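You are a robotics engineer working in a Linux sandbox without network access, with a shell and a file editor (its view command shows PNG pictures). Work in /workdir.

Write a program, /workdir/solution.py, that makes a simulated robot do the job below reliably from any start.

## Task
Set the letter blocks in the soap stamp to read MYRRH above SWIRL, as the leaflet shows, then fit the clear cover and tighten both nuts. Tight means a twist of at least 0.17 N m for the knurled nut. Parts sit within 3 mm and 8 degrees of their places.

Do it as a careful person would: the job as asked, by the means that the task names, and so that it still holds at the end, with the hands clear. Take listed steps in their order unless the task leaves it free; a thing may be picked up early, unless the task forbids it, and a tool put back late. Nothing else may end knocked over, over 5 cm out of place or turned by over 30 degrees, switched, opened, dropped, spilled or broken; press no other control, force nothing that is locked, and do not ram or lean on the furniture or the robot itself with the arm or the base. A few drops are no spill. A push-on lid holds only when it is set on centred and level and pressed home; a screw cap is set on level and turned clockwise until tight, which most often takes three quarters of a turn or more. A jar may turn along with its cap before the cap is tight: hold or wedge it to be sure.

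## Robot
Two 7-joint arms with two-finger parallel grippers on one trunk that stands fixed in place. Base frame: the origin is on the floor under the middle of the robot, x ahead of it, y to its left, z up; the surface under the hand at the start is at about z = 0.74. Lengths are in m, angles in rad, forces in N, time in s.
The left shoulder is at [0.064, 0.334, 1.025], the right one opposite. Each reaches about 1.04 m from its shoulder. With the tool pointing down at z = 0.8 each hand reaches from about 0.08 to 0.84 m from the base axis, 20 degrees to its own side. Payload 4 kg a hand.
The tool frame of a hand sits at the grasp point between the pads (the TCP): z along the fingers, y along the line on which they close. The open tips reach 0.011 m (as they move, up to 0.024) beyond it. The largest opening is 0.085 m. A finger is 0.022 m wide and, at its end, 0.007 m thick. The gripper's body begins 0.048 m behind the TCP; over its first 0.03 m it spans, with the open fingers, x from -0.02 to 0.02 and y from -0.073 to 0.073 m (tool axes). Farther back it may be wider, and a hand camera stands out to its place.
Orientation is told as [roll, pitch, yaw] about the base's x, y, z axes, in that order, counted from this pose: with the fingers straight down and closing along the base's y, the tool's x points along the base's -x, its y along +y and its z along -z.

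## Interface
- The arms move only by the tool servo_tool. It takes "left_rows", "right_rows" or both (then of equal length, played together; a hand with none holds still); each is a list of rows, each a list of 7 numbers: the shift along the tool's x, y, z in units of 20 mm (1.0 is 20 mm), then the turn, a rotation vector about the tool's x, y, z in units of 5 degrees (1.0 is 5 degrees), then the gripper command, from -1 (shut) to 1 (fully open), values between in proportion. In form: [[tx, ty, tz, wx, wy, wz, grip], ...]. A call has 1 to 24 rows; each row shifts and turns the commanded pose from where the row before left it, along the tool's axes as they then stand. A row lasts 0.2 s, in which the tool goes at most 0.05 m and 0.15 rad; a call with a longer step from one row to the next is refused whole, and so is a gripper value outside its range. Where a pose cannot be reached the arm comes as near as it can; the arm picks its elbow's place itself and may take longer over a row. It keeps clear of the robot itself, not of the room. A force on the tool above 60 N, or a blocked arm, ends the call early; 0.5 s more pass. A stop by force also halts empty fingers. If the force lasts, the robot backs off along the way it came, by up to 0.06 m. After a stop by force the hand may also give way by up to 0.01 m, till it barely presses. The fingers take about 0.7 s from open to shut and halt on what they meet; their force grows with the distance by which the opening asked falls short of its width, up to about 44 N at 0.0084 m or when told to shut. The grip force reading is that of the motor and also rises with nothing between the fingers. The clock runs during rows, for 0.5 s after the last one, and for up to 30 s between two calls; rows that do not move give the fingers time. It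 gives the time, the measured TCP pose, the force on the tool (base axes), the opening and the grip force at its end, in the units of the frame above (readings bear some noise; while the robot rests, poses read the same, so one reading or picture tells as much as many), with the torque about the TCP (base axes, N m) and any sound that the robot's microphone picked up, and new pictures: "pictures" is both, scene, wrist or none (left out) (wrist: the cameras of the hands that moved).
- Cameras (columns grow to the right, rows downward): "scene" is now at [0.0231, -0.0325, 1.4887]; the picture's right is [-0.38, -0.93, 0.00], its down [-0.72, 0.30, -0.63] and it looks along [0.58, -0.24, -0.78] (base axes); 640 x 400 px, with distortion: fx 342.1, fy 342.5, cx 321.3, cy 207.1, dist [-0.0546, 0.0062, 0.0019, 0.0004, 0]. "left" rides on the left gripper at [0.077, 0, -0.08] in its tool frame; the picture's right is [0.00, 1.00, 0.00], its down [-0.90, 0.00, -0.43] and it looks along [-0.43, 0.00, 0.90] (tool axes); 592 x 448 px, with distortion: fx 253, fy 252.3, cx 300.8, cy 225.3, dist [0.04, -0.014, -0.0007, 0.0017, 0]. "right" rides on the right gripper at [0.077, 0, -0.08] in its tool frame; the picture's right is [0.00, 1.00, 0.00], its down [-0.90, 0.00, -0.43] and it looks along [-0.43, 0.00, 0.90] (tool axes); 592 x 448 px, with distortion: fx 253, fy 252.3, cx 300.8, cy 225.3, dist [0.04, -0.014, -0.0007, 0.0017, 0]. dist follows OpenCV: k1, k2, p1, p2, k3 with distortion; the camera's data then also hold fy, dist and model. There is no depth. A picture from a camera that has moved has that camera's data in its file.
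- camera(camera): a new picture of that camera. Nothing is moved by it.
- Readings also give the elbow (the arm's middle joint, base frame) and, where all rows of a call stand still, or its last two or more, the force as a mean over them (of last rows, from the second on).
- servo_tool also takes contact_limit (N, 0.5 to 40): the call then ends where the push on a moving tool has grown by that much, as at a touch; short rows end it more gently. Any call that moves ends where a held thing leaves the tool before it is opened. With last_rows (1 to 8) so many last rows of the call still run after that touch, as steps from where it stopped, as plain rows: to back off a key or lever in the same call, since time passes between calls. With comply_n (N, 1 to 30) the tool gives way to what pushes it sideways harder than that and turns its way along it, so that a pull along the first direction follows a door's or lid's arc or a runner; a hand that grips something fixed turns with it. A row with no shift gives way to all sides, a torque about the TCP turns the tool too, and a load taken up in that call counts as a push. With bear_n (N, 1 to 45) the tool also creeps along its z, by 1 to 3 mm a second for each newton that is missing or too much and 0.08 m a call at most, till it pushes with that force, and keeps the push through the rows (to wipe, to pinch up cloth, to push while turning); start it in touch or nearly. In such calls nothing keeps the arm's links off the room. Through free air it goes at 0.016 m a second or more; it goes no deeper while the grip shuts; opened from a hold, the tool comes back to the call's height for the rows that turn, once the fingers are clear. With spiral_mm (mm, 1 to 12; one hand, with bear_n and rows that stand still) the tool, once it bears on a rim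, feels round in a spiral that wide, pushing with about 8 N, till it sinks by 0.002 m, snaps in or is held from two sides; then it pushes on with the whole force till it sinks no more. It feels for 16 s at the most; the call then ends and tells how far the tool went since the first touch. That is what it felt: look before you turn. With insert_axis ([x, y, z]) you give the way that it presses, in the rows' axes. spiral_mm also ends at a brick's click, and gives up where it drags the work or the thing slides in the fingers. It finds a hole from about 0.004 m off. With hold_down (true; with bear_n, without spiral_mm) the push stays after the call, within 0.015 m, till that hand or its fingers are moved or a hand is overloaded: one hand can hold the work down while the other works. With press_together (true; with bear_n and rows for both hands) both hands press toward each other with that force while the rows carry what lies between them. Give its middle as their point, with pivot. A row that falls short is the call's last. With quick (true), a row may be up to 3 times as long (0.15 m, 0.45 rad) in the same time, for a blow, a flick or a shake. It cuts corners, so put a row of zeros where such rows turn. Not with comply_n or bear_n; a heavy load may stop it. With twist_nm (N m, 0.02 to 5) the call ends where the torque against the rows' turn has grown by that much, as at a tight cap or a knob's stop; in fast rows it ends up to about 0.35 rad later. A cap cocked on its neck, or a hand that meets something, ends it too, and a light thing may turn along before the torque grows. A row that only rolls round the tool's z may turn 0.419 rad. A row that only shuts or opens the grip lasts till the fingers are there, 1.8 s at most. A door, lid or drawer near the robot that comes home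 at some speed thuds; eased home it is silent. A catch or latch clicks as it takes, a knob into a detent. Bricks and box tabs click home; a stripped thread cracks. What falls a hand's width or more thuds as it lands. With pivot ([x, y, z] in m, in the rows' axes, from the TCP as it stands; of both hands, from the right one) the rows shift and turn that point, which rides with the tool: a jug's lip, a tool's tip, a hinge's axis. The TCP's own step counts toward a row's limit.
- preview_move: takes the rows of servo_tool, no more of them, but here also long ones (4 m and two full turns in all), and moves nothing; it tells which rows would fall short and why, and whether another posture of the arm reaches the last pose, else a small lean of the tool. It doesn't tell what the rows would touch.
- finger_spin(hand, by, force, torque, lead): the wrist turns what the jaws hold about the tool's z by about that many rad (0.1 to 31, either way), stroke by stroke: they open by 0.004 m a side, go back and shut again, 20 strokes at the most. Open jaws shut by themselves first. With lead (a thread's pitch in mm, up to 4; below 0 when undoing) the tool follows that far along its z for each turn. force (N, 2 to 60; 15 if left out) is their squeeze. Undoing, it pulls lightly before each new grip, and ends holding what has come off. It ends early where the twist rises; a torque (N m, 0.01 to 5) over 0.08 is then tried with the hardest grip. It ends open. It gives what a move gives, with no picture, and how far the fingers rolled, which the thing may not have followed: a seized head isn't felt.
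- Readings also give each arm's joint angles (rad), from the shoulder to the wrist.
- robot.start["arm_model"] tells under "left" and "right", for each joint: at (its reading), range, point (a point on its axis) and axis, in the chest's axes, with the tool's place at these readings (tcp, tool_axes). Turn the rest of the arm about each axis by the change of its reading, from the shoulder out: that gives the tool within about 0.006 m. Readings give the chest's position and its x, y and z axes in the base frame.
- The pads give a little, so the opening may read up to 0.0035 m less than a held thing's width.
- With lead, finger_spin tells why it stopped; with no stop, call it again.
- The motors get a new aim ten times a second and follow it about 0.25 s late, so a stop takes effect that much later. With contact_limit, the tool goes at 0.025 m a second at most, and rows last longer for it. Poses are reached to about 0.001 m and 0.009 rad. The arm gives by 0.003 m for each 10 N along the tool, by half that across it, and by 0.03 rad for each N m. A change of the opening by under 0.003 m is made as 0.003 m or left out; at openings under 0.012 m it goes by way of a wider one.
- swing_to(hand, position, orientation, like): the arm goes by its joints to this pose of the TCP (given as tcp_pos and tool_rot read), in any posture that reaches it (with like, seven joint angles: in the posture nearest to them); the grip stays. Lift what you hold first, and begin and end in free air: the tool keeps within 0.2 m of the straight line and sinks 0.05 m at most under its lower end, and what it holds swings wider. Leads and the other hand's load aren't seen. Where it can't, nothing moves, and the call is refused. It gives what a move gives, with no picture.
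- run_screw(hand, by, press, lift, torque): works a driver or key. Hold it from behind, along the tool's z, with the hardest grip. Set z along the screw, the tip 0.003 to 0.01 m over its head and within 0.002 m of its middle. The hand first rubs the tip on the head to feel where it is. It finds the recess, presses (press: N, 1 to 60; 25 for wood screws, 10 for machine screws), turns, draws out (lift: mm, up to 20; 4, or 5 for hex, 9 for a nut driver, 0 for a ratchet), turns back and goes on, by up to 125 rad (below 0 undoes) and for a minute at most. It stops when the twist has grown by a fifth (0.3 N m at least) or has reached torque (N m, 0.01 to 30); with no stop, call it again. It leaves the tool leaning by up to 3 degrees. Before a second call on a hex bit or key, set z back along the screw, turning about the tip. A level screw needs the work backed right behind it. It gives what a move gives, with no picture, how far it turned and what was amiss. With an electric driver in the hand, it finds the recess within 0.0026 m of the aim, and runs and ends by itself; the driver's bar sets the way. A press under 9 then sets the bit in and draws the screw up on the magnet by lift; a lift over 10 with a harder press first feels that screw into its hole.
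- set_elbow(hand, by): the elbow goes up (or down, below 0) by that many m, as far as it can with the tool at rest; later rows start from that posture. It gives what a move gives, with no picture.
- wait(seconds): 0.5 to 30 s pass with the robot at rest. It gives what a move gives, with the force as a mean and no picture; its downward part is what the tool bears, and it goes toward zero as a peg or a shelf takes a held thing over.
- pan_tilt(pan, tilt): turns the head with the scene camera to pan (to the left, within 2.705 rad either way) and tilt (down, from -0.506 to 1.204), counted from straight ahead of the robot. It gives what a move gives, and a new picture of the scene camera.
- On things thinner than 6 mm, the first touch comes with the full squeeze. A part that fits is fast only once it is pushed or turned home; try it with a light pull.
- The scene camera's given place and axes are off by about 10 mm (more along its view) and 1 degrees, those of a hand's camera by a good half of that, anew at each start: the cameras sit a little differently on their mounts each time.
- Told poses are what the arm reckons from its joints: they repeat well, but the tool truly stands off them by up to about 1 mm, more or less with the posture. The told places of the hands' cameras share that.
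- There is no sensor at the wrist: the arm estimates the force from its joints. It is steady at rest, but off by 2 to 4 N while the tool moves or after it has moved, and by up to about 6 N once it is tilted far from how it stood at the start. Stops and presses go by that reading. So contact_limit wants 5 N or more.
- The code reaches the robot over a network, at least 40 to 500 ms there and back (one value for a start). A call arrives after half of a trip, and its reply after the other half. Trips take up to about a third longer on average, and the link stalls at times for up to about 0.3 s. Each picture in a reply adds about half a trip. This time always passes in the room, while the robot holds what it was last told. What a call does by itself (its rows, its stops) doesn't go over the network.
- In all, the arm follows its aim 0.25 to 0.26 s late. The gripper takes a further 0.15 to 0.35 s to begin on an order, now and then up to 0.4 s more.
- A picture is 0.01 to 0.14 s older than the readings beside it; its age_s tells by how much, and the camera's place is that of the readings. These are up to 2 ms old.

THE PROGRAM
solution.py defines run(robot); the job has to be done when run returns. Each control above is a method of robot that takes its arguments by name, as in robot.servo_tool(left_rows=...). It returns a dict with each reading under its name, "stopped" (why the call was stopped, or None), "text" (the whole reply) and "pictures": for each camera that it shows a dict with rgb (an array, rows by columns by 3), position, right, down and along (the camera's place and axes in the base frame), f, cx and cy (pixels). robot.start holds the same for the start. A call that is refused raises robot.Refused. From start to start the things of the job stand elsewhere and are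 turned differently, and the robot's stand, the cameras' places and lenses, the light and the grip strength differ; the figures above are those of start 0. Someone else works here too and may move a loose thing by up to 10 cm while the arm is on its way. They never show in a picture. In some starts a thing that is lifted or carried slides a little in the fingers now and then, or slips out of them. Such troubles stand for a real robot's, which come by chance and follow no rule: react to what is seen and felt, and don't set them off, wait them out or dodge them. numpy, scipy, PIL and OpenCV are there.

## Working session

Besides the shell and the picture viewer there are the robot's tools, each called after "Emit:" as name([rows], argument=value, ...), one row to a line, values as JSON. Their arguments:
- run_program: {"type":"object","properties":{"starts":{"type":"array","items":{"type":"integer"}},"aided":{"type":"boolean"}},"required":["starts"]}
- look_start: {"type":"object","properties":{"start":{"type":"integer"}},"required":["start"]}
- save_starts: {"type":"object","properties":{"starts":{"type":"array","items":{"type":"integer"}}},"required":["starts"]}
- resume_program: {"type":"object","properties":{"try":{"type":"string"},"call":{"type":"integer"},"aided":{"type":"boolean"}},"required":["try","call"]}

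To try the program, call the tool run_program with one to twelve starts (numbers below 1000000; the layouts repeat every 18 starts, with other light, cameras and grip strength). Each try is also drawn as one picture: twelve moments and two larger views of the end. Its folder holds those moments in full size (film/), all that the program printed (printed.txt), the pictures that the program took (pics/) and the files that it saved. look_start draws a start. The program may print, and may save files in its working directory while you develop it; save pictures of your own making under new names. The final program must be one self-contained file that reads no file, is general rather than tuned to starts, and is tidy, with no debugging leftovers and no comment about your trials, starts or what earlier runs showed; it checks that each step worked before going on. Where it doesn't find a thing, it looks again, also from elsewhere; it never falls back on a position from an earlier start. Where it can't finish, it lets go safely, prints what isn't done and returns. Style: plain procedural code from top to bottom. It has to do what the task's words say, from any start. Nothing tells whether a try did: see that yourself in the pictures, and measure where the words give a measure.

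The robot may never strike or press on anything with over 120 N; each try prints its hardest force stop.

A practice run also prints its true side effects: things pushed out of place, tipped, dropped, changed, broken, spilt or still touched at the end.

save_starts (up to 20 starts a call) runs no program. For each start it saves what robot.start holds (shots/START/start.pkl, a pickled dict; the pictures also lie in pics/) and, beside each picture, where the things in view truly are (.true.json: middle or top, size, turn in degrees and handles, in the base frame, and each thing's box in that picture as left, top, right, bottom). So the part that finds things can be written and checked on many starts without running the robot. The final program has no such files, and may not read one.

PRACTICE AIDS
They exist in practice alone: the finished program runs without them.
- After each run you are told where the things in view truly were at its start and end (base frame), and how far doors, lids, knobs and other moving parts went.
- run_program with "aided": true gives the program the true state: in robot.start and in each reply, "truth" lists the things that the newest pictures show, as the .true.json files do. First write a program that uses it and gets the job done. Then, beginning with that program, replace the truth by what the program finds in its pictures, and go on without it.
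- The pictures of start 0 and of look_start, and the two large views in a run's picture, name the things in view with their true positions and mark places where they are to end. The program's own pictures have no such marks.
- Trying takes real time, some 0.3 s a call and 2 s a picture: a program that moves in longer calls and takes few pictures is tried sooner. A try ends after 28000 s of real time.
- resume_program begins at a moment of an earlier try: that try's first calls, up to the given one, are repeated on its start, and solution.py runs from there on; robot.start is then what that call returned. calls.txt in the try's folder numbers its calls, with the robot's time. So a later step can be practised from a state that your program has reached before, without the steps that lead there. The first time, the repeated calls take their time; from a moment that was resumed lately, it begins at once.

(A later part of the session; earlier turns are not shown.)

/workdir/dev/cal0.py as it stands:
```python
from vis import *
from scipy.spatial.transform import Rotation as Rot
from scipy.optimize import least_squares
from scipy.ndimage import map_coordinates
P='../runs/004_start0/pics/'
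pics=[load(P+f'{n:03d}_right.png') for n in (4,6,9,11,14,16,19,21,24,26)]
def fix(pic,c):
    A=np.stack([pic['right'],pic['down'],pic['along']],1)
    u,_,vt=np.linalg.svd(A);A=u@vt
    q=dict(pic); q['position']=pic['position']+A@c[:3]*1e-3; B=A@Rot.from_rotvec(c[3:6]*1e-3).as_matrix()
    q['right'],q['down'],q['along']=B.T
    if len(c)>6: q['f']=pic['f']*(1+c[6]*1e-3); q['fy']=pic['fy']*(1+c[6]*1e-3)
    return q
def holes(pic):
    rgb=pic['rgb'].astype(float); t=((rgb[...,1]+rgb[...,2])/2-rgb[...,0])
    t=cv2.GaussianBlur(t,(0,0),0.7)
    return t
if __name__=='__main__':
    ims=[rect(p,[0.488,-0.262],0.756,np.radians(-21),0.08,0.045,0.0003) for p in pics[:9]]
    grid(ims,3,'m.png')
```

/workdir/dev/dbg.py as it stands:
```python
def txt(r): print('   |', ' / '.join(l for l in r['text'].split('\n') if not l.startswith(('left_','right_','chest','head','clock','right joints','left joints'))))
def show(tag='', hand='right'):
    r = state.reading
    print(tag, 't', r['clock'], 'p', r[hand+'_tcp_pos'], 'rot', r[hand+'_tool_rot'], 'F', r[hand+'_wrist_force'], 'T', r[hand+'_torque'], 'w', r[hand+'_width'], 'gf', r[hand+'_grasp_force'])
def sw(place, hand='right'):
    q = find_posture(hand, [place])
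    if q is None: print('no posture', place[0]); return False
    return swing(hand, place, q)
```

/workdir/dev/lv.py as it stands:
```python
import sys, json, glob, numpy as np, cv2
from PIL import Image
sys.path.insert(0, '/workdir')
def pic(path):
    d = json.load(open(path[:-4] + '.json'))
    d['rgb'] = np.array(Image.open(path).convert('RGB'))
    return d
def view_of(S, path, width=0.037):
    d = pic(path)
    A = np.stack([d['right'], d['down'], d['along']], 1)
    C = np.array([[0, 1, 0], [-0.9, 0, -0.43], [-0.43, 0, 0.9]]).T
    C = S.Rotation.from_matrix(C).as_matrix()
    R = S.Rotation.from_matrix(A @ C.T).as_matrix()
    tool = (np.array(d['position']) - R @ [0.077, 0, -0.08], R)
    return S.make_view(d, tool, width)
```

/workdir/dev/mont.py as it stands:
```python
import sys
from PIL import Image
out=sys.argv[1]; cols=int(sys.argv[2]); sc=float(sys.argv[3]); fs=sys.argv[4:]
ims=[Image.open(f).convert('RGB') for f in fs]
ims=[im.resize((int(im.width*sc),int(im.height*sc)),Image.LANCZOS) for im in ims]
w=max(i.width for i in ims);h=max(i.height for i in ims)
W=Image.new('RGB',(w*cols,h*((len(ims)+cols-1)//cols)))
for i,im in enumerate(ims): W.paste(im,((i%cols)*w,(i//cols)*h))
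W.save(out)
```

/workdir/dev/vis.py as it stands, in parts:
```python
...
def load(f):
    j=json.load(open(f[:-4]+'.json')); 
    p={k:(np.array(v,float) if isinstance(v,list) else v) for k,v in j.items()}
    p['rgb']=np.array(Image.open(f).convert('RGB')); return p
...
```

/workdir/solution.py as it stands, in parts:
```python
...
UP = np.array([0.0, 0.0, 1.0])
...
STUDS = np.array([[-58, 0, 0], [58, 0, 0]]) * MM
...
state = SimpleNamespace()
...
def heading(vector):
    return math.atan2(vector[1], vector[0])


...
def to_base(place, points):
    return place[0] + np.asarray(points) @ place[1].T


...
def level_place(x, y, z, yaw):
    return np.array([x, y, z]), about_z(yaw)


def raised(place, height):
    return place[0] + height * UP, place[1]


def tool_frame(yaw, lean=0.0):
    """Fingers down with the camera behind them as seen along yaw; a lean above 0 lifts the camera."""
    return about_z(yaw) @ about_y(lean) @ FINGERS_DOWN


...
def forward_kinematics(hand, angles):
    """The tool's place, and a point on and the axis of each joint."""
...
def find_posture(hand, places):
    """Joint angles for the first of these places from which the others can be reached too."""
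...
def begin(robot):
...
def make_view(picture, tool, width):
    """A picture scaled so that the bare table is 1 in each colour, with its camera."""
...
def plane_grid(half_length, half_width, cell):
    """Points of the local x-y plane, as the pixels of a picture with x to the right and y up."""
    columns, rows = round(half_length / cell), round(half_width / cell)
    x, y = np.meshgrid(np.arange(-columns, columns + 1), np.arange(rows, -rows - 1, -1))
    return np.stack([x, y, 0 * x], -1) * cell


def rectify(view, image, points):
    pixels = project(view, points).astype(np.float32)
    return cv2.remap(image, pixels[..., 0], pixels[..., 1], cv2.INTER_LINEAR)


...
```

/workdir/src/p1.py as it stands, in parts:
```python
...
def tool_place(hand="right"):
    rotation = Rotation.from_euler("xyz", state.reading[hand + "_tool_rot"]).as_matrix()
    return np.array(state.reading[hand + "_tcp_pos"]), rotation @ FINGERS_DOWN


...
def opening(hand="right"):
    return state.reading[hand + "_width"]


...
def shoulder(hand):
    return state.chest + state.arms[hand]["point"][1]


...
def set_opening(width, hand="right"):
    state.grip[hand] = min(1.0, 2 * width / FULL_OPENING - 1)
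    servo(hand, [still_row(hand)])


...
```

```bash
cd /workdir && cat > dev/lay.py <<'EOF'
import json, glob, numpy as np
def things(k):
    out = {}
    for f in sorted(glob.glob(f'/workdir/shots/{k}/pics/*.true.json')):
        for t in json.load(open(f))['things']:
            out[(t['name'], tuple(t['centre']))] = t
    return list(out.values())
def outline(t, n=30):
    a = np.radians(t['yaw']); R = np.array([[np.cos(a), -np.sin(a)], [np.sin(a), np.cos(a)]])
    s = np.linspace(-1, 1, n); o = np.ones(n)
    p = np.r_[np.c_[s, o], np.c_[s, -o], np.c_[o, s], np.c_[-o, s]] * np.array(t['size'][:2]) / 2
    return p @ R.T + t['centre'][:2]
if __name__ == '__main__':
    names = set()
    for k in range(18):
        T = things(k); names |= {t['name'] for t in T}
        b = [t for t in T if t['name'] == 'stamp body'][0]
        racks = [t for t in T if t['name'] == 'letter holder']
        gap = lambda a, c: np.linalg.norm(outline(a)[:, None] - outline(c)[None], axis=2).min()
        s = np.array([0.064, 0.334]) - b['centre'][:2]
        th = abs((np.degrees(np.arctan2(s[1], s[0])) - b['yaw'] + 90) % 180 - 90)
        job = [t for t in T if t['name'] in ('knurled nut', 'stamp cover') or (t['name'].endswith('block') and t['name'][7] in 'myrhswil')]
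        print(k, b['centre'][:2], b['yaw'], 'D', round(np.linalg.norm(s), 2), 'theta', round(th), 'rackgap', [round(gap(b, r) * 1e3) for r in racks], 'thinggap', min(round(gap(b, r) * 1e3) for r in job), 'job-rack', min(round(gap(j, r) * 1e3) for r in racks for j in job), 'job-job', min(round(gap(j, r) * 1e3) for r in job for j in job if j is not r), [r['centre'][:2] for r in racks][:1], 'xmin', min(j['centre'][0] for j in job))
    print(racks[0]); print(names)
EOF
python dev/lay.py
```

```text
Traceback (most recent call last):
  File "/workdir/dev/lay.py", line 23, in <module>
    print(k, b['centre'][:2], b['yaw'], 'D', round(np.linalg.norm(s), 2), 'theta', round(th), 'rackgap', [round(gap(b, r) * 1e3) for r in racks], 'thinggap', min(round(gap(b, r) * 1e3) for r in job), 'job-rack', min(round(gap(j, r) * 1e3) for r in racks for j in job), 'job-job', min(round(gap(j, r) * 1e3) for r in job for j in job if j is not r), [r['centre'][:2] for r in racks][:1], 'xmin', min(j['centre'][0] for j in job))
                                                                                                                                                                                                                    ~~~^^^^^^^^^^^^^^^^^^^^^^^^^^^^^^^^^^^^^^^^^^^^^^^^^^^^
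ValueError: min() iterable argument is empty
```

```bash
cd /workdir && cat dev/tab.py; python - <<'EOF'
import sys; sys.path.insert(0,'/workdir/dev')
from lay import *
for k in (0,1,2):
    print(k, sorted({t['name'] for t in things(k)}))
EOF
python dev/tab.py | cut -c1-330 | head -40
```

```text
import json,pickle,sys
for s in range(18):
    T={}
    for c in ('scene','right','left'):
        for t in json.load(open(f'shots/{s}/pics/000_{c}.true.json'))['things']:
            T[(t['name'],tuple(t['centre']))]=t
    d=pickle.load(open(f'shots/{s}/start.pkl','rb'))
    print('---',s,'R',d['right_tcp_pos'],d['right_tool_rot'],'L',d['left_tcp_pos'],d['left_tool_rot'],d['chest position'])
    print('; '.join(f"{n.replace('letter ','').replace(' block','').replace('stamp ','').replace('knurled ','')} {c[0]:.3f},{c[1]:.3f},{t['foot_top_z'][0]} y{t['yaw']:.0f}"+(f" TILT{t['tilt']}" if t['tilt'] else '') for (n,c),t in T.items()))
0 ['knurled nut', 'letter h block', 'letter i block', 'letter l block', 'letter m block', 'letter r block', 'letter s block', 'letter t block', 'letter u block', 'letter w block', 'letter y block', 'stamp body', 'stamp cover']
1 ['knurled nut', 'letter h block', 'letter i block', 'letter l block', 'letter m block', 'letter r block', 'letter s block', 'letter u block', 'letter w block', 'letter y block', 'spacer ring', 'stamp body', 'stamp cover']
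2 ['knurled nut', 'letter h block', 'letter i block', 'letter l block', 'letter m block', 'letter r block', 'letter s block', 'letter w block', 'letter y block', 'spacer ring', 'stamp body', 'stamp cover']
--- 0 R [0.4365, -0.4501, 1.0709] [-0.002, 0.0, 0.0] L [0.3758, -0.0123, 1.039] [-0.002, 0.0, 0.001] [-0.0, 0.0001, 1.0249]
body 0.488,-0.262,0.74 y-21; m 0.680,-0.194,0.74 y168; y 0.734,-0.374,0.74 y18; r 0.744,-0.455,0.74 y25; r 0.702,-0.648,0.74 y122; h 0.417,-0.171,0.74 y-96; s 0.355,-0.430,0.74 y-54; w 0.708,-0.564,0.74 y44; i 0.688,-0.151,0.74 y-100; r 0.485,-0.545,0.74 y-85; l 0.722,-0.199,0.74 y-143; cover 0.618,-0.302,0.74 y-91; nut 0.737,-0
--- 1 R [0.4511, -0.602, 1.0662] [0.0, 0.0, -0.002] L [0.375, -0.0366, 1.0369] [0.0, -0.002, 0.002] [0.0002, 0.0, 1.0248]
body 0.468,-0.240,0.74 y95; m 0.560,-0.121,0.74 y136; y 0.685,-0.684,0.74 y77; r 0.719,-0.559,0.74 y-5; r 0.601,-0.336,0.74 y-168; h 0.730,-0.046,0.74 y128; s 0.822,-0.540,0.74 y93; w 0.533,-0.379,0.74 y51; i 0.759,-0.182,0.74 y-97; r 0.534,-0.561,0.74 y-149; l 0.758,-0.117,0.74 y105; cover 0.705,-0.277,0.74 y-1; nut 0.731,-0.40
--- 2 R [0.4656, -0.5831, 1.0772] [0.0, 0.0, 0.0] L [0.3763, -0.0039, 1.0024] [0.0, 0.0, 0.0] [0.0002, 0.0001, 1.0249]
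body 0.408,-0.416,0.74 y101; m 0.507,-0.272,0.74 y74; y 0.540,-0.456,0.74 y168; r 0.717,-0.460,0.74 y-17; r 0.512,-0.593,0.74 y25; h 0.708,-0.172,0.74 y-88; s 0.500,-0.461,0.74 y107; w 0.776,-0.658,0.74 y142; i 0.718,-0.416,0.74 y-19; r 0.438,-0.255,0.74 y39; l 0.541,-0.374,0.74 y-9; cover 0.633,-0.381,0.74 y91; nut 0.492,-0.333
--- 3 R [0.3556, -0.4551, 1.0613] [0.0, 0.0, 0.0] L [0.4511, -0.0906, 1.0699] [-0.002, 0.0, 0.0] [0.0001, -0.0001, 1.0249]
body 0.478,-0.341,0.74 y89; m 0.711,-0.241,0.74 y90; y 0.677,-0.639,0.74 y177; r 0.450,-0.615,0.74 y135; r 0.711,-0.487,0.74 y169; h 0.467,-0.233,0.74 y122; s 0.736,-0.632,0.74 y83; w 0.427,-0.449,0.74 y57; i 0.698,-0.087,0.74 y127; r 0.386,-0.454,0.74 y-163; l 0.372,-0.146,0.74 y140; cover 0.646,-0.360,0.74 y-88; nut 0.408,-0.0
--- 4 R [0.4488, -0.5296, 1.0645] [0.0, 0.0, -0.002] L [0.3766, -0.0103, 1.0057] [0.002, 0.0, 0.0] [0.0001, -0.0001, 1.0248]
body 0.538,-0.408,0.74 y-90; m 0.421,-0.211,0.74 y-12; y 0.456,-0.539,0.74 y-124; r 0.405,-0.727,0.74 y-15; r 0.454,-0.432,0.74 y-84; h 0.697,-0.243,0.74 y-39; s 0.532,-0.719,0.74 y-57 TILT90; w 0.672,-0.638,0.74 y-43; i 0.471,-0.111,0.74 y-46; r 0.724,-0.668,0.74 y-72; l 0.431,-0.322,0.74 y-95; cover 0.646,-0.403,0.74 y-92; nut
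--- 5 R [0.5228, -0.5589, 1.0045] [0.0, 0.0, 0.0] L [0.4523, -0.0828, 1.0674] [0.0, -0.002, -0.002] [0.0002, 0.0001, 1.0247]
body 0.617,-0.432,0.74 y-21; m 0.500,-0.124,0.74 y118; y 0.478,-0.670,0.74 y57; r 0.782,-0.545,0.74 y-7; r 0.751,-0.375,0.74 y-14; h 0.726,-0.268,0.74 y-163; s 0.565,-0.749,0.74 y135; w 0.703,-0.754,0.74 y6; i 0.768,-0.284,0.74 y131; r 0.445,-0.362,0.74 y-34; l 0.609,-0.041,0.74 y79; cover 0.426,-0.221,0.74 y-25; nut 0.555,-0.03
--- 6 R [0.4256, -0.5006, 1.0532] [0.0, 0.002, -0.001] L [0.5422, -0.0446, 1.0622] [0.0, 0.0, 0.0] [-0.0, -0.0001, 1.0247]
body 0.538,-0.250,0.74 y-90; m 0.615,-0.192,0.74 y-177; y 0.721,-0.508,0.74 y-131; r 0.451,-0.439,0.74 y168; r 0.619,-0.235,0.74 y140; h 0.716,-0.085,0.74 y-1; s 0.491,-0.469,0.74 y-119; w 0.615,-0.300,0.74 y-110; i 0.425,0.047,0.74 y-3; r 0.667,-0.513,0.74 y-144; l 0.480,-0.086,0.74 y-37; cover 0.686,-0.301,0.74 y-90; nut 0.436
--- 7 R [0.4629, -0.5936, 1.0176] [-0.002, 0.0, 0.002] L [0.3759, -0.0158, 0.9961] [0.0, 0.0, 0.0] [0.0, 0.0, 1.0247]
body 0.538,-0.410,0.74 y-93; m 0.412,-0.401,0.74 y171; y 0.364,-0.527,0.74 y115; r 0.684,-0.531,0.74 y165; r 0.621,-0.726,0.74 y71; h 0.541,-0.064,0.74 y-36; s 0.447,-0.364,0.74 y-31; w 0.618,-0.482,0.74 y144; i 0.407,-0.360,0.74 y49; r 0.627,-0.372,0.74 y-164; l 0.477,-0.242,0.74 y-172; cover 0.703,-0.296,0.74 y76; nut 0.792,-0
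--- 8 R [0.5155, -0.5481, 1.0254] [0.0, -0.002, 0.0] L [0.3756, -0.0228, 1.0332] [0.0, 0.0, -0.002] [-0.0003, -0.0001, 1.0247]
body 0.599,-0.263,0.74 y-95; m 0.752,-0.098,0.74 y63; y 0.413,-0.401,0.74 y-148; r 0.751,-0.469,0.74 y-76; r 0.518,-0.375,0.74 y-79; h 0.739,-0.422,0.74 y-157; s 0.482,-0.503,0.74 y-69; w 0.439,-0.551,0.74 y148; i 0.780,-0.273,0.74 y-31; r 0.719,-0.523,0.74 y36; l 0.499,-0.007,0.74 y5; cover 0.706,-0.268,0.74 y-98; nut 0.778,-0.
--- 9 R [0.4915, -0.5698, 0.9909] [0.0, 0.0, 0.0] L [0.5349, -0.095, 0.9907] [-0.002, 0.0, 0.0] [-0.0002, 0.0001, 1.0247]
body 0.368,-0.115,0.74 y-113; m 0.600,-0.272,0.74 y94; y 0.566,-0.627,0.74 y127; r 0.650,-0.197,0.74 y169; r 0.545,-0.185,0.74 y163; h 0.427,0.026,0.74 y77; s 0.554,-0.312,0.74 y-68; w 0.707,-0.521,0.74 y127; i 0.673,-0.277,0.74 y-32; r 0.389,-0.583,0.74 y105; l 0.477,-0.061,0.74 y-67; cover 0.391,-0.411,0.74 y-105; nut 0.587,-0
--- 10 R [0.4821, -0.5813, 1.0143] [0.0, 0.0, -0.001] L [0.5431, 0.0218, 1.0853] [0.0, 0.0, 0.0] [0.0, 0.0001, 1.0246]
body 0.668,-0.225,0.74 y-85; m 0.661,0.082,0.74 y-22; y 0.573,-0.256,0.74 y165; r 0.840,-0.174,0.74 y-127; r 0.553,-0.171,0.74 y179; h 0.529,0.062,0.74 y-170; s 0.602,-0.425,0.74 y49; w 0.545,-0.462,0.74 y46; i 0.655,-0.337,0.74 y-153; r 0.718,-0.593,0.74 y27; l 0.773,-0.081,0.74 y-64; cover 0.763,-0.250,0.74 y-87; nut 0.476,-0.
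--- 11 R [0.4664, -0.4291, 1.0397] [-0.002, -0.002, 0.0] L [0.3756, 0.0144, 1.0143] [0.0, 0.002, 0.0] [-0.0, 0.0002, 1.0247]
body 0.588,-0.300,0.74 y-90; m 0.744,-0.122,0.74 y21; y 0.787,-0.312,0.74 y67; r 0.648,-0.295,0.74 y-9; r 0.481,-0.298,0.74 y63; h 0.472,-0.091,0.74 y177; s 0.751,-0.474,0.74 y2; w 0.550,-0.621,0.74 y-32; i 0.546,-0.460,0.74 y-147; r 0.796,-0.252,0.74 y152; l 0.505,-0.181,0.74 y100; cover 0.713,-0.300,0.74 y-87; nut 0.784,-0.168
--- 12 R [0.3764, -0.4848, 1.0035] [0.0, -0.002, 0.002] L [0.4535, -0.0746, 1.0276] [0.0, 0.002, 0.0] [0.0001, 0.0001, 1.0247]
body 0.437,-0.246,0.74 y141; m 0.460,-0.078,0.74 y164; y 0.591,-0.595,0.74 y87; r 0.609,-0.167,0.74 y164; r 0.571,-0.637,0.74 y-77; h 0.521,0.076,0.74 y-120; s 0.464,-0.543,0.74 y67; w 0.488,-0.348,0.74 y-166; i 0.682,-0.173,0.74 y156; r 0.666,-0.463,0.74 y66; l 0.513,-0.093,0.74 y15; cover 0.640,-0.260,0.74 y18; nut 0.691,-0.11
--- 13 R [0.4593, -0.5123, 1.0292] [0.0, 0.0, 0.0] L [0.5163, 0.4621, 1.0004] [0.0, 0.0, 0.002] [-0.0001, 0.0002, 1.025]
body 0.435,-0.223,0.74 y-132; m 0.747,-0.009,0.74 y-26; y 0.461,-0.469,0.74 y32; r 0.494,-0.345,0.74 y176; r 0.721,-0.457,0.74 y-68; h 0.791,-0.002,0.74 y-150; s 0.635,-0.587,0.74 y-60; w 0.494,-0.533,0.74 y-146; i 0.537,-0.287,0.74 y15; r 0.496,-0.062,0.74 y-61; l 0.708,-0.033,0.74 y-131; cover 0.637,-0.244,0.74 y47; nut 0.421,
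--- 14 R [0.4658, -0.6129, 1.0036] [0.0, 0.0, 0.0] L [0.5401, -0.0568, 1.0708] [0.0, 0.002, 0.0] [-0.0002, 0.0, 1.0246]
body 0.486,-0.232,0.74 y51; m 0.511,-0.337,0.74 y-25; y 0.548,-0.359,0.74 y-12; r 0.535,-0.455,0.74 y54; r 0.788,-0.598,0.74 y171; h 0.720,-0.244,0.74 y-160; s 0.521,-0.616,0.74 y53; w 0.739,-0.674,0.74 y23; i 0.674,-0.009,0.74 y-65; r 0.508,-0.671,0.74 y-128; l 0.719,-0.070,0.74 y8; cover 0.669,-0.353,0.74 y144; nut 0.784,-0.38
--- 15 R [0.5145, -0.5489, 0.9888] [0.0, 0.002, 0.0] L [0.375, -0.037, 1.0184] [0.0, 0.0, 0.0] [-0.0, 0.0001, 1.0248]
body 0.542,-0.356,0.74 y-90; m 0.669,-0.123,0.74 y48; y 0.711,-0.476,0.74 y41; r 0.680,-0.523,0.74 y160; r 0.387,-0.523,0.74 y113; h 0.724,-0.257,0.74 y-167; s 0.592,-0.716,0.74 y133; w 0.447,-0.271,0.74 y-153; i 0.406,-0.252,0.74 y-141; r 0.409,-0.307,0.74 y-176; l 0.505,-0.204,0.74 y-22; cover 0.650,-0.325,0.74 y-85; nut 0.432
--- 16 R [0.4034, -0.5237, 1.0132] [0.0, 0.001, 0.0] L [0.5426, -0.0304, 1.0624] [0.0, 0.0, 0.0] [-0.0001, -0.0, 1.0248]
body 0.579,-0.259,0.74 y-97; m 0.551,-0.098,0.74 y48; y 0.558,-0.477,0.74 y76; r 0.635,-0.613,0.74 y110; r 0.477,-0.304,0.74 y-29; h 0.721,-0.014,0.74 y82; s 0.487,-0.486,0.74 y84; w 0.425,-0.351,0.74 y-106; i 0.751,-0.457,0.74 y85; r 0.497,-0.233,0.74 y162; l 0.738,-0.053,0.74 y-167; cover 0.714,-0.260,0.74 y-94; nut 0.739,-0.1
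--- 17 R [0.4184, -0.5133, 1.0875] [0.002, 0.0, 0.0] L [0.3754, -0.0211, 1.0587] [0.0, 0.0, 0.0] [-0.0002, 0.0002, 1.0247]
body 0.549,-0.294,0.74 y-99; m 0.474,-0.075,0.74 y-93; y 0.728,-0.659,0.74 y-99; r 0.423,-0.316,0.74 y114; r 0.461,-0.641,0.74 y8; h 0.448,-0.235,0.74 y157; s 0.368,-0.459,0.74 y6; w 0.471,-0.346,0.74 y-80; i 0.727,-0.418,0.74 y-175; r 0.414,-0.176,0.74 y22; l 0.436,0.023,0.74 y92; cover 0.690,-0.300,0.74 y-112; nut 0.357,-0.139
```

```bash
cd /workdir && cat > dev/hold.py <<'EOF'
import sys, pickle, time; sys.path.insert(0,'/workdir/dev'); sys.path.insert(0,'/workdir')
from lay import *
import solution as S
from solution import *
class R: pass
def init(k):
    r = R(); r.start = pickle.load(open(f'/workdir/shots/{k}/start.pkl','rb')); S.begin(r)
def plan(body, end):
    A, B = to_base(body, STUDS[end]), to_base(body, STUDS[1 - end])
    out = []
    for off in (0, 0.4, -0.4, 0.8, -0.8, 1.2, -1.2, 1.57, -1.57):
        for lean in (0.65, 0.85):
            Rr = tool_frame(heading(B - A) + off + np.pi, -lean)
            p = (B + 0.037 * UP - 0.019 * Rr[:, 2], Rr)
            q = find_posture('left', [raised(p, 0.07), p])
            if q is None: continue
            pts = forward_kinematics('left', q)[1]
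            seg = np.vstack([np.linspace(pts[5], pts[3], 8), np.linspace(pts[3], pts[1], 8)])
            clear = np.hypot(*(seg - A)[:, :2].T).min()
            out.append((off, lean, round(clear, 2))); break
    return out
if __name__ == '__main__':
  for k in range(18):
    init(k)
    b = [t for t in things(k) if t['name'] == 'stamp body'][0]
    body = level_place(*b['centre'][:2], 0.758, np.radians(b['yaw']))
    t = time.time(); print(k, b['centre'][:2], b['yaw'], [[(o[0], o[1], float(o[2])) for o in plan(body, e)][:2] for e in (0, 1)], round(time.time() - t, 1))
EOF
python dev/hold.py
```

```text
0 [0.488, -0.262] -21.0 [[(1.57, 0.65, 0.22)], [(0, 0.65, 0.31), (0.4, 0.65, 0.31)]] 0.0
1 [0.468, -0.24] 95.0 [[(0, 0.65, 0.31), (0.4, 0.65, 0.31)], [(-1.57, 0.65, 0.23)]] 0.0
2 [0.408, -0.416] 101.0 [[(0, 0.65, 0.31), (0.4, 0.65, 0.31)], []] 0.0
3 [0.478, -0.341] 89.0 [[(0, 0.65, 0.31), (0.4, 0.65, 0.31)], []] 0.0
4 [0.538, -0.408] -90.0 [[], [(0, 0.65, 0.31), (0.4, 0.65, 0.31)]] 0.0
5 [0.617, -0.432] -21.0 [[], [(0, 0.85, 0.36), (-0.4, 0.65, 0.31)]] 0.0
6 [0.538, -0.25] -90.0 [[(-1.57, 0.65, 0.23)], [(0, 0.65, 0.32), (0.4, 0.65, 0.31)]] 0.0
7 [0.538, -0.41] -93.0 [[], [(0, 0.65, 0.31), (0.4, 0.65, 0.31)]] 0.0
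8 [0.599, -0.263] -95.0 [[(-1.57, 0.65, 0.23)], [(0, 0.65, 0.31), (0.4, 0.65, 0.31)]] 0.0
9 [0.368, -0.115] -113.0 [[(-0.4, 0.65, 0.26), (-0.8, 0.65, 0.28)], [(0, 0.65, 0.31), (0.4, 0.65, 0.31)]] 0.0
10 [0.668, -0.225] -85.0 [[], [(0, 0.65, 0.31), (0.4, 0.65, 0.31)]] 0.0
11 [0.588, -0.3] -90.0 [[], [(0, 0.65, 0.31), (0.4, 0.65, 0.31)]] 0.0
12 [0.437, -0.246] 141.0 [[(0, 0.65, 0.31), (0.4, 0.65, 0.31)], [(1.57, 0.65, 0.2)]] 0.0
13 [0.435, -0.223] -132.0 [[(-0.4, 0.65, 0.3), (-0.8, 0.65, 0.29)], [(0, 0.65, 0.3), (0.4, 0.65, 0.31)]] 0.0
14 [0.486, -0.232] 51.0 [[(0, 0.65, 0.31), (0.4, 0.65, 0.31)], [(-0.8, 0.65, 0.29), (-1.2, 0.65, 0.26)]] 0.0
15 [0.542, -0.356] -90.0 [[], [(0, 0.65, 0.31), (0.4, 0.65, 0.31)]] 0.0
16 [0.579, -0.259] -97.0 [[(-1.57, 0.65, 0.23)], [(0, 0.65, 0.32), (0.4, 0.65, 0.31)]] 0.0
17 [0.549, -0.294] -99.0 [[(-1.57, 0.65, 0.23)], [(0, 0.65, 0.31), (0.4, 0.65, 0.31)]] 0.0
```

```bash
cd /workdir && cat > /tmp/a.py <<'EOF'
import sys; sys.path.insert(0,'/workdir/dev')
from lv import *
import solution as S
S.state.mount_error = np.zeros(6)
outs = []
for k in (0, 10, 5):
    d = pic(f'shots/{k}/pics/000_scene.png')
    v = S.make_view(d, None, 0)
    g = S.plane_grid(0.5, 0.75, 0.002) + [0.55, -0.2, 0.74]
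    im = S.rectify(v, d['rgb'], g).copy()
    for x in np.arange(0.1, 1.05, 0.1):
        c = round((x - 0.05) / 0.002); cv2.line(im, (c, 0), (c, 750), (255, 255, 0), 1); cv2.putText(im, f'{x:.1f}', (c + 2, 12), 0, 0.4, (255, 0, 0))
    for y in np.arange(-0.9, 0.55, 0.1):
        r = round((0.55 - y) / 0.002); cv2.line(im, (0, r), (20, r), (255, 255, 0), 1); cv2.putText(im, f'{y:.1f}', (2, r - 2), 0, 0.4, (255, 0, 0))
    outs.append(im)
Image.fromarray(np.hstack(outs)).save('dev/m.png')
EOF
python /tmp/a.py
```

```text
(no output)
```

View /workdir/dev/m.png

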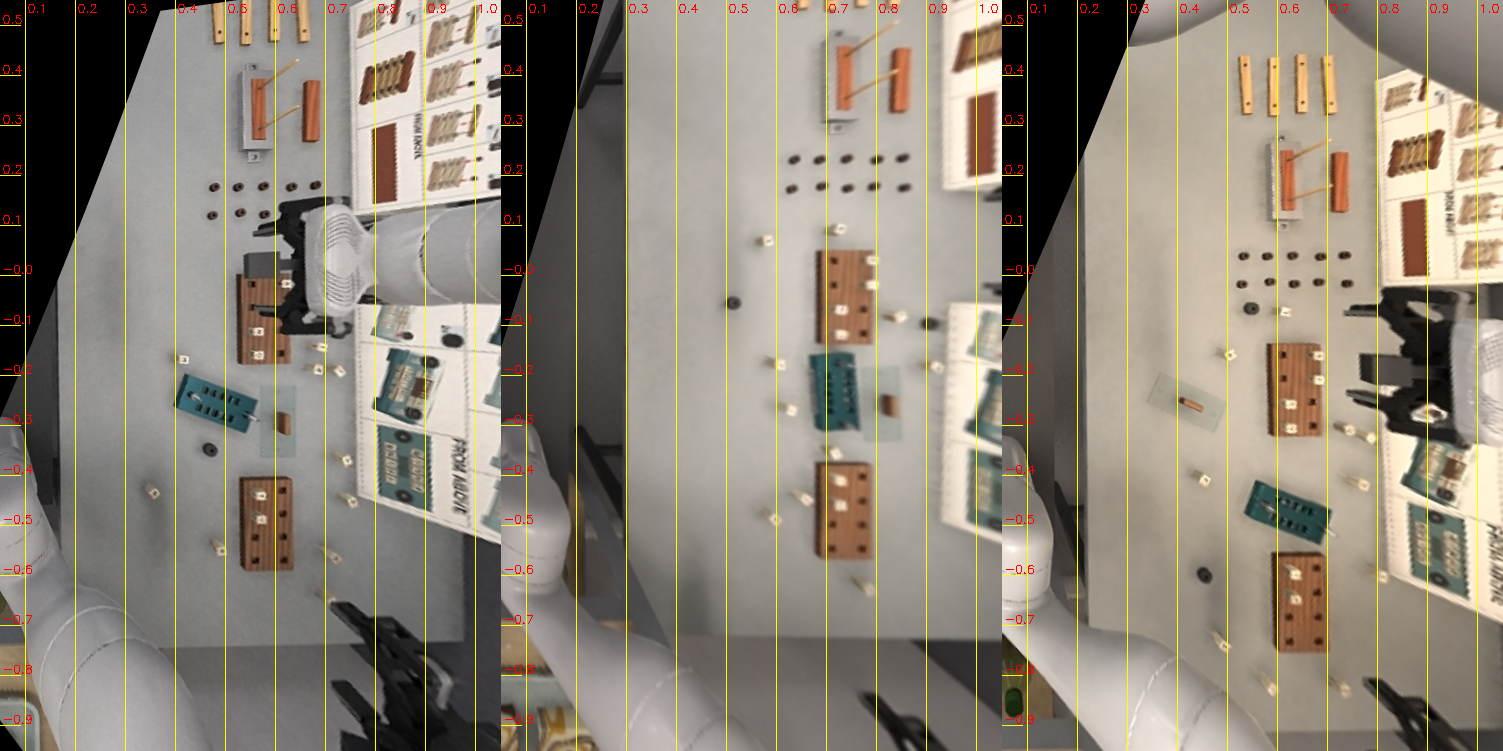

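```bash
cd /workdir && cat dev/cal1.py | head -70; cat > dev/e14.py <<'EOF'
def run(robot):
    import json
    begin(robot)
    T = {}
    def shot(tag):
        r = robot.camera(camera='right'); th = r['truth']; th = th['things'] if isinstance(th, dict) else th
        for t in th: T[(t['name'], tuple(t['centre']))] = t
        log.append(dict(tag=tag, tool=[tool_place()[0].tolist(), tool_place()[1].tolist()], w=opening(), truth=th))
    log = []
    sw((np.array([0.38, 0.3, 1.05]), tool_frame(0.2)), 'left')
    for x, lean, ys in ((0.44, 0.0, (-0.57, -0.32, -0.07)), (0.58, 0.0, (-0.07, -0.32, -0.59)), (0.72, 0.22, (-0.59, -0.33, -0.07))):
        for y in ys:
            sw((np.array([x, y, 0.92]), tool_frame(np.pi, lean))); shot('survey')
    b = [t for t in T.values() if t['name'] == 'stamp body'][0]
    c = np.r_[b['centre'][:2], 0.758]
    az = heading(c - shoulder('right')) + np.pi
    for dy, lean, h in ((0, 0, 0.09), (1.6, 0, 0.09), (-1.6, 0, 0.09), (0, 0.45, 0.11)):
        R = tool_frame(az + dy, lean); sw((c - h * R[:, 2], R)); shot('cal')
    set_opening(0.028)
    for t in sorted(T.values(), key=lambda t: t['centre'][1]):
        if t['name'] in ('knurled nut', 'stamp cover') or (t['name'].endswith('block') and t['name'][7] in 'myrhswil'):
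            c = np.r_[t['centre'][:2], 0.7685]; az = heading(c - shoulder('right')) + np.pi
            for lean in (0, 0.2, 0.4):
                R = tool_frame(az, lean); p = (c - 0.075 * R[:, 2], R)
                if find_posture('right', [p]) is not None: sw(p); shot(t['name']); break
    json.dump(dict(log=log, things=list(T.values())), open('log.json', 'w'))
EOF
cat src/p1.py src/p2.py dev/dbg.py dev/e14.py > solution.py
```

```text
from cal0 import *
def model(g):
    pitch,ry,hx,hy,L,W,ox,oy=g
    pts=[];nrm=[];tag=[]
    def box(cx,cy,ax,ay,sgn,n,m,t):
        for s in (-1,1):
            for u in np.linspace(-.7,.7,n): pts.append((cx+s*ax,cy+u*ay));nrm.append((s*sgn,0));tag.append(t)
            for u in np.linspace(-.7,.7,m): pts.append((cx+u*ax,cy+s*ay));nrm.append((0,s*sgn));tag.append(t)
    for r in (1,-1):
        for i in range(5): box((i-2)*pitch,r*ry,hx/2,hy/2,1,4,4,0)
    box(ox,oy,L/2,W/2,-1,12,20,1)
    return np.array(pts),np.array(nrm,float),np.array(tag)
def world(p,b):
    c,s=np.cos(b[3]),np.sin(b[3])
    return np.stack([b[0]+c*p[...,0]-s*p[...,1],b[1]+s*p[...,0]+c*p[...,1],b[2]+0*p[...,0]],-1)*1e-3
def measure(pic,t,b,g,rng):
    p,n,tag=model(g); s=np.linspace(-rng,rng,int(rng*20)+1)
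    uv=project(pic,world(p[:,None]+s[None,:,None]*n[:,None],b))
    v=map_coordinates(t,[uv[...,1],uv[...,0]],order=3,mode='nearest')
    d=np.gradient(v,axis=1); k=d.argmax(1); ok=(k>0)&(k<len(s)-1)&(d.max(1)>0.5)
    k=np.clip(k,1,len(s)-2);i=np.arange(len(p)); a,bb,c=d[i,k-1],d[i,k],d[i,k+1]
    off=s[k]+0.1*0.5*(a-c)/(a-2*bb+c-1e-9)
    return project(pic,world(p+off[:,None]*n,b)),ok
def resid(pic,uv,b,g):
    p,n,tag=model(g); Q=onplane(pic,uv,b[2]*1e-3)*1e3
    c,s=np.cos(b[3]),np.sin(b[3]); d=Q[:,:2]-b[:2]; q=np.stack([c*d[:,0]+s*d[:,1],-s*d[:,0]+c*d[:,1]],1)
    return ((q-p)*n).sum(1)
g=np.array([16.5,18,12.6,14.6,144,70,0,0.]); 
T=[holes(p) for p in pics]
obs=[]
for pic,t in zip(pics,T):
    b=np.array([488,-262,756,np.radians(-21)])
    m=(t>12).astype(np.uint8); R=rect({**pic,'rgb':m*255},[0.488,-0.262],0.756,b[3],0.1,0.06,0.0005).astype(np.float32)
    tp=np.ones((141,289),np.float32)
    for r in (1,-1):
        for i in range(5): cv2.rectangle(tp,(int(144+(i-2)*33-12),int(70+r*36-14)),(int(144+(i-2)*33+12),int(70+r*36+14)),0,-1)
    tp=np.pad(tp,6); Rt=rect({**pic,'rgb':t.astype(np.float32)},[0.488,-0.262],0.756,b[3],0.1,0.06,0.0005)
    mm=cv2.matchTemplate(np.minimum(Rt,30),tp,cv2.TM_CCOEFF_NORMED); y,x=np.unravel_index(mm.argmax(),mm.shape)
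    dx=(x+150-200)*.5; dy=-(y+76-120)*.5; b[:2]=world(np.array([dx,dy]),b)[:2]*1e3
    for rng in (2.5,2,1.2):
        uv,ok=measure(pic,t,b,g,rng)
        b=least_squares(lambda b:resid(pic,uv,b,g)[ok],b,loss='cauchy',f_scale=0.3,x_scale=[1,1,1,.01]).x
    obs.append((uv,ok)); print(np.round(b[:3],2),np.degrees(b[3]).round(2),ok.sum(),np.std(resid(pic,uv,b,g)[ok]).round(3))
def full(x):
    gg=x[10:18]
    return np.concatenate([resid(fix(p,x[4:10]),uv,x[:4],gg)[ok] for p,(uv,ok) in zip(pics,obs)])
x=np.r_[488,-262,756,np.radians(-21),np.zeros(6),g]
r=least_squares(full,x,loss='soft_l1',f_scale=0.3,x_scale='jac');x=r.x
print('body',x[:4].round(3),'cam',x[4:10].round(2),'geom',x[10:].round(3),np.std(r.fun))
g=x[10:18]
for rep in range(2):
  bs=[]
  for i,(pic,t) in enumerate(zip(pics,T)):
    q=fix(pic,x[4:10]); b=x[:4].copy()
    for rng in (1.5,1.0):
        uv,ok=measure(q,t,b,g,rng)
        b=least_squares(lambda b:resid(q,uv,b,g)[ok],b,loss='cauchy',f_scale=0.2,x_scale=[1,1,1,.01]).x
    obs[i]=(uv,ok); bs.append(b)
    if rep: print(np.round(b[:3]-x[:3],2),np.degrees(b[3]-x[3]).round(2),ok.sum(),np.median(np.abs(resid(q,uv,b,g)[ok])).round(3))
  r=least_squares(full,x,loss='soft_l1',f_scale=0.3,x_scale='jac');x=r.x;g=x[10:18]
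  print('body',x[:4].round(3),'cam',x[4:10].round(2),'geom',x[10:].round(3),np.std(r.fun))
np.save('cal004.npy',x)
```

Emit:
run_program(starts=[4,10,5,13,2], aided=true)

```text
start 4: the program ran to its end; ended at 97 s after 54 calls; force stops 0; side effects: none; picture: runs/019_start4/film.png
truly, at the start (base frame, m): stamp body middle [0.538, -0.408, 0.768], turned -90.0 degrees; letter m block middle [0.421, -0.211, 0.754], turned -12.0 degrees; letter y block middle [0.456, -0.539, 0.754], turned -124.0 degrees; letter r block middle [0.405, -0.727, 0.754], turned -15.0 degrees; letter r block middle [0.454, -0.432, 0.754], turned -84.0 degrees; letter h block middle [0.697, -0.243, 0.754], turned -39.0 degrees; letter s block middle [0.532, -0.719, 0.749], turned -57.0 degrees; letter w block middle [0.672, -0.638, 0.754], turned -43.0 degrees; letter i block middle [0.471, -0.111, 0.754], turned -46.0 degrees; letter r block middle [0.724, -0.668, 0.754], turned -72.0 degrees; letter l block middle [0.431, -0.322, 0.754], turned -95.0 degrees; stamp cover middle [0.646, -0.403, 0.755], turned -92.0 degrees; knurled nut middle [0.634, -0.054, 0.748], turned -70.0 degrees; knurled nut middle [0.689, -0.709, 0.748], turned -101.0 degrees; spacer ring middle [0.491, 0.013, 0.745], turned -90.0 degrees; spacer ring middle [0.496, 0.07, 0.745], turned -90.0 degrees
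truly, at the end (base frame, m): stamp body middle [0.538, -0.408, 0.768], turned -90.0 degrees; letter m block middle [0.421, -0.211, 0.754], turned -12.0 degrees; letter r block middle [0.405, -0.727, 0.754], turned -15.0 degrees; letter r block middle [0.454, -0.432, 0.754], turned -84.0 degrees; letter h block middle [0.697, -0.243, 0.754], turned -39.0 degrees; letter s block middle [0.532, -0.719, 0.749], turned -57.0 degrees; letter w block middle [0.672, -0.638, 0.754], turned -43.0 degrees; letter i block middle [0.471, -0.111, 0.754], turned -46.0 degrees; letter r block middle [0.724, -0.668, 0.754], turned -72.0 degrees; letter l block middle [0.431, -0.322, 0.754], turned -95.0 degrees; stamp cover middle [0.646, -0.403, 0.755], turned -92.0 degrees; knurled nut middle [0.634, -0.054, 0.748], turned -70.0 degrees; knurled nut middle [0.689, -0.709, 0.748], turned -101.0 degrees; letter a block middle [0.616, -0.126, 0.759], turned -90.0 degrees; spacer ring middle [0.646, 0.018, 0.745], turned -30.0 degrees; spacer ring middle [0.597, 0.014, 0.745], turned -50.0 degrees

start 10: the program ran to its end; ended at 118 s after 54 calls; force stops 0; side effects: none; picture: runs/019_start10/film.png
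truly, at the start (base frame, m): stamp body middle [0.668, -0.225, 0.768], turned -85.0 degrees; letter m block middle [0.661, 0.082, 0.754], turned -22.0 degrees; letter y block middle [0.573, -0.256, 0.754], turned 165.0 degrees; letter r block middle [0.84, -0.174, 0.754], turned -127.0 degrees; letter r block middle [0.553, -0.171, 0.754], turned 179.0 degrees; letter h block middle [0.529, 0.062, 0.754], turned -170.0 degrees; letter s block middle [0.602, -0.425, 0.754], turned 49.0 degrees; letter w block middle [0.545, -0.462, 0.754], turned 46.0 degrees; letter i block middle [0.655, -0.337, 0.754], turned -153.0 degrees; letter r block middle [0.718, -0.593, 0.754], turned 27.0 degrees; letter l block middle [0.773, -0.081, 0.754], turned -64.0 degrees; stamp cover middle [0.763, -0.25, 0.755], turned -87.0 degrees; knurled nut middle [0.476, -0.057, 0.748], turned 168.0 degrees; knurled nut middle [0.847, -0.096, 0.748], turned -94.0 degrees; letter u block middle [0.66, -0.432, 0.759], turned -90.0 degrees; letter n block middle [0.66, -0.068, 0.759], turned -90.0 degrees
truly, at the end (base frame, m): stamp body middle [0.668, -0.225, 0.768], turned -85.0 degrees; letter m block middle [0.661, 0.082, 0.754], turned -22.0 degrees; letter y block middle [0.573, -0.256, 0.754], turned 165.0 degrees; letter r block middle [0.84, -0.174, 0.754], turned -127.0 degrees; letter r block middle [0.553, -0.171, 0.754], turned 179.0 degrees; letter h block middle [0.529, 0.062, 0.754], turned -170.0 degrees; letter s block middle [0.602, -0.425, 0.754], turned 49.0 degrees; letter i block middle [0.655, -0.337, 0.754], turned -153.0 degrees; letter r block middle [0.718, -0.593, 0.754], turned 27.0 degrees; letter l block middle [0.773, -0.081, 0.754], turned -64.0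 degrees; stamp cover middle [0.763, -0.25, 0.755], turned -87.0 degrees; knurled nut middle [0.476, -0.057, 0.748], turned 168.0 degrees; knurled nut middle [0.847, -0.096, 0.748], turned -94.0 degrees; letter a block middle [0.716, 0.024, 0.759], turned -90.0 degrees; spacer ring middle [0.648, 0.168, 0.745], turned -70.0 degrees; spacer ring middle [0.697, 0.164, 0.745], turned -50.0 degrees

start 5: the program ran to its end; ended at 97 s after 54 calls; force stops 0; side effects: none; picture: runs/019_start5/film.png
truly, at the start (base frame, m): stamp body middle [0.617, -0.432, 0.768], turned -21.0 degrees; letter m block middle [0.5, -0.124, 0.754], turned 118.0 degrees; letter y block middle [0.478, -0.67, 0.754], turned 57.0 degrees; letter r block middle [0.782, -0.545, 0.754], turned -7.0 degrees; letter r block middle [0.751, -0.375, 0.754], turned -14.0 degrees; letter h block middle [0.726, -0.268, 0.754], turned -163.0 degrees; letter s block middle [0.565, -0.749, 0.754], turned 135.0 degrees; letter w block middle [0.703, -0.754, 0.754], turned 6.0 degrees; letter i block middle [0.768, -0.284, 0.754], turned 131.0 degrees; letter r block middle [0.445, -0.362, 0.754], turned -34.0 degrees; letter l block middle [0.609, -0.041, 0.754], turned 79.0 degrees; stamp cover middle [0.426, -0.221, 0.755], turned -25.0 degrees; knurled nut middle [0.555, -0.035, 0.748], turned -34.0 degrees; knurled nut middle [0.451, -0.552, 0.748], turned -102.0 degrees; letter t block middle [0.61, -0.536, 0.759], turned -90.0 degrees; letter u block middle [0.61, -0.582, 0.759], turned -90.0 degrees
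truly, at the end (base frame, m): stamp body middle [0.617, -0.432, 0.768], turned -21.0 degrees; letter m block middle [0.5, -0.124, 0.754], turned 118.0 degrees; letter y block middle [0.478, -0.67, 0.754], turned 57.0 degrees; letter r block middle [0.782, -0.545, 0.754], turned -7.0 degrees; letter r block middle [0.751, -0.375, 0.754], turned -14.0 degrees; letter h block middle [0.726, -0.268, 0.754], turned -163.0 degrees; letter s block middle [0.565, -0.749, 0.754], turned 135.0 degrees; letter w block middle [0.703, -0.754, 0.754], turned 6.0 degrees; letter i block middle [0.768, -0.284, 0.754], turned 131.0 degrees; letter r block middle [0.445, -0.362, 0.754], turned -34.0 degrees; letter l block middle [0.609, -0.041, 0.754], turned 79.0 degrees; stamp cover middle [0.426, -0.221, 0.755], turned -25.0 degrees; knurled nut middle [0.555, -0.035, 0.748], turned -34.0 degrees; knurled nut middle [0.451, -0.552, 0.748], turned -102.0 degrees; spacer ring middle [0.541, 0.013, 0.745], turned -90.0 degrees; spacer ring middle [0.598, 0.018, 0.745], turned -70.0 degrees

start 13: the program ran to its end; ended at 104 s after 53 calls; force stops 0; side effects: none; picture: runs/019_start13/film.png
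truly, at the start (base frame, m): stamp body middle [0.435, -0.223, 0.768], turned -132.0 degrees; letter m block middle [0.747, -0.009, 0.754], turned -26.0 degrees; letter y block middle [0.461, -0.469, 0.754], turned 32.0 degrees; letter r block middle [0.494, -0.345, 0.754], turned 176.0 degrees; letter r block middle [0.721, -0.457, 0.754], turned -68.0 degrees; letter h block middle [0.791, -0.002, 0.754], turned -150.0 degrees; letter s block middle [0.635, -0.587, 0.754], turned -60.0 degrees; letter w block middle [0.494, -0.533, 0.754], turned -146.0 degrees; letter i block middle [0.537, -0.287, 0.754], turned 15.0 degrees; letter r block middle [0.496, -0.062, 0.754], turned -61.0 degrees; letter l block middle [0.708, -0.033, 0.754], turned -131.0 degrees; stamp cover middle [0.637, -0.244, 0.755], turned 47.0 degrees; knurled nut middle [0.421, -0.059, 0.748], turned 130.0 degrees; knurled nut middle [0.692, -0.37, 0.748], turned 115.0 degrees; dowelled rail middle [0.578, 0.37, 0.799], turned -90.0 degrees; dish slat middle [0.508, 0.57, 0.744], turned -87.0 degrees
truly, at the end (base frame, m): stamp body middle [0.435, -0.223, 0.768], turned -132.0 degrees; letter m block middle [0.747, -0.009, 0.754], turned -26.0 degrees; letter r block middle [0.494, -0.345, 0.754], turned 176.0 degrees; letter r block middle [0.721, -0.457, 0.754], turned -68.0 degrees; letter h block middle [0.791, -0.002, 0.754], turned -150.0 degrees; letter i block middle [0.537, -0.287, 0.754], turned 15.0 degrees; letter r block middle [0.496, -0.062, 0.754], turned -61.0 degrees; letter l block middle [0.708, -0.033, 0.754], turned -131.0 degrees; stamp cover middle [0.637, -0.244, 0.755], turned 47.0 degrees; knurled nut middle [0.421, -0.059, 0.748], turned 130.0 degrees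; knurled nut middle [0.692, -0.37, 0.748], turned 115.0 degrees; letter e block middle [0.616, -0.022, 0.759], turned -90.0 degrees; letter a block middle [0.616, 0.024, 0.759], turned -90.0 degrees; letter holder middle [0.588, -0.045, 0.748], turned -90.0 degrees; spacer ring middle [0.704, 0.165, 0.745], turned -10.0 degrees; letter n block middle [0.56, -0.068, 0.759], turned -90.0 degrees
no posture [ 0.38916458 -0.23672494  0.85704918]

start 2: the program ran to its end; ended at 88 s after 53 calls; force stops 0; side effects: none; picture: runs/019_start2/film.png
truly, at the start (base frame, m): stamp body middle [0.408, -0.416, 0.768], turned 101.0 degrees; letter m block middle [0.507, -0.272, 0.754], turned 74.0 degrees; letter y block middle [0.54, -0.456, 0.754], turned 168.0 degrees; letter r block middle [0.717, -0.46, 0.754], turned -17.0 degrees; letter r block middle [0.512, -0.593, 0.754], turned 25.0 degrees; letter h block middle [0.708, -0.172, 0.754], turned -88.0 degrees; letter s block middle [0.5, -0.461, 0.754], turned 107.0 degrees; letter w block middle [0.776, -0.658, 0.754], turned 142.0 degrees; letter i block middle [0.718, -0.416, 0.754], turned -19.0 degrees; letter r block middle [0.438, -0.255, 0.754], turned 39.0 degrees; letter l block middle [0.541, -0.374, 0.754], turned -9.0 degrees; stamp cover middle [0.633, -0.381, 0.755], turned 91.0 degrees; knurled nut middle [0.492, -0.333, 0.748], turned 4.0 degrees; knurled nut middle [0.407, -0.65, 0.748], turned -88.0 degrees; spacer ring middle [0.491, 0.013, 0.745], turned -90.0 degrees; spacer ring middle [0.496, 0.07, 0.745], turned -90.0 degrees
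truly, at the end (base frame, m): stamp body middle [0.408, -0.416, 0.768], turned 101.0 degrees; letter m block middle [0.507, -0.272, 0.754], turned 74.0 degrees; letter y block middle [0.54, -0.456, 0.754], turned 168.0 degrees; letter r block middle [0.717, -0.46, 0.754], turned -17.0 degrees; letter r block middle [0.512, -0.593, 0.754], turned 25.0 degrees; letter h block middle [0.708, -0.172, 0.754], turned -88.0 degrees; letter i block middle [0.718, -0.416, 0.754], turned -19.0 degrees; letter r block middle [0.438, -0.255, 0.754], turned 39.0 degrees; letter l block middle [0.541, -0.374, 0.754], turned -9.0 degrees; stamp cover middle [0.633, -0.381, 0.755], turned 91.0 degrees; knurled nut middle [0.492, -0.333, 0.748], turned 4.0 degrees; knurled nut middle [0.407, -0.65, 0.748], turned -88.0 degrees; letter e block middle [0.616, -0.172, 0.759], turned -90.0 degrees; letter a block middle [0.616, -0.126, 0.759], turned -90.0 degrees; letter holder middle [0.588, -0.195, 0.748], turned -90.0 degrees; letter n block middle [0.56, -0.218, 0.759], turned -90.0 degrees
no posture [ 0.36138742 -0.40520523  0.85704918]
```

```bash
cd /workdir && ls runs/019_start10 runs/019_start10/pics | head -16 | tr '\n' ' '; python dev/mont.py dev/m.png 3 1 $(ls runs/019_start10/pics/*_right.png | sed -n 2,10p)
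```

```text
runs/019_start10: calls.txt film film.png log.json pics printed.txt solution.py  runs/019_start10/pics: 000_left.json 000_left.png 000_right.json 000_right.png 000_scene.json 000_scene.png 
```

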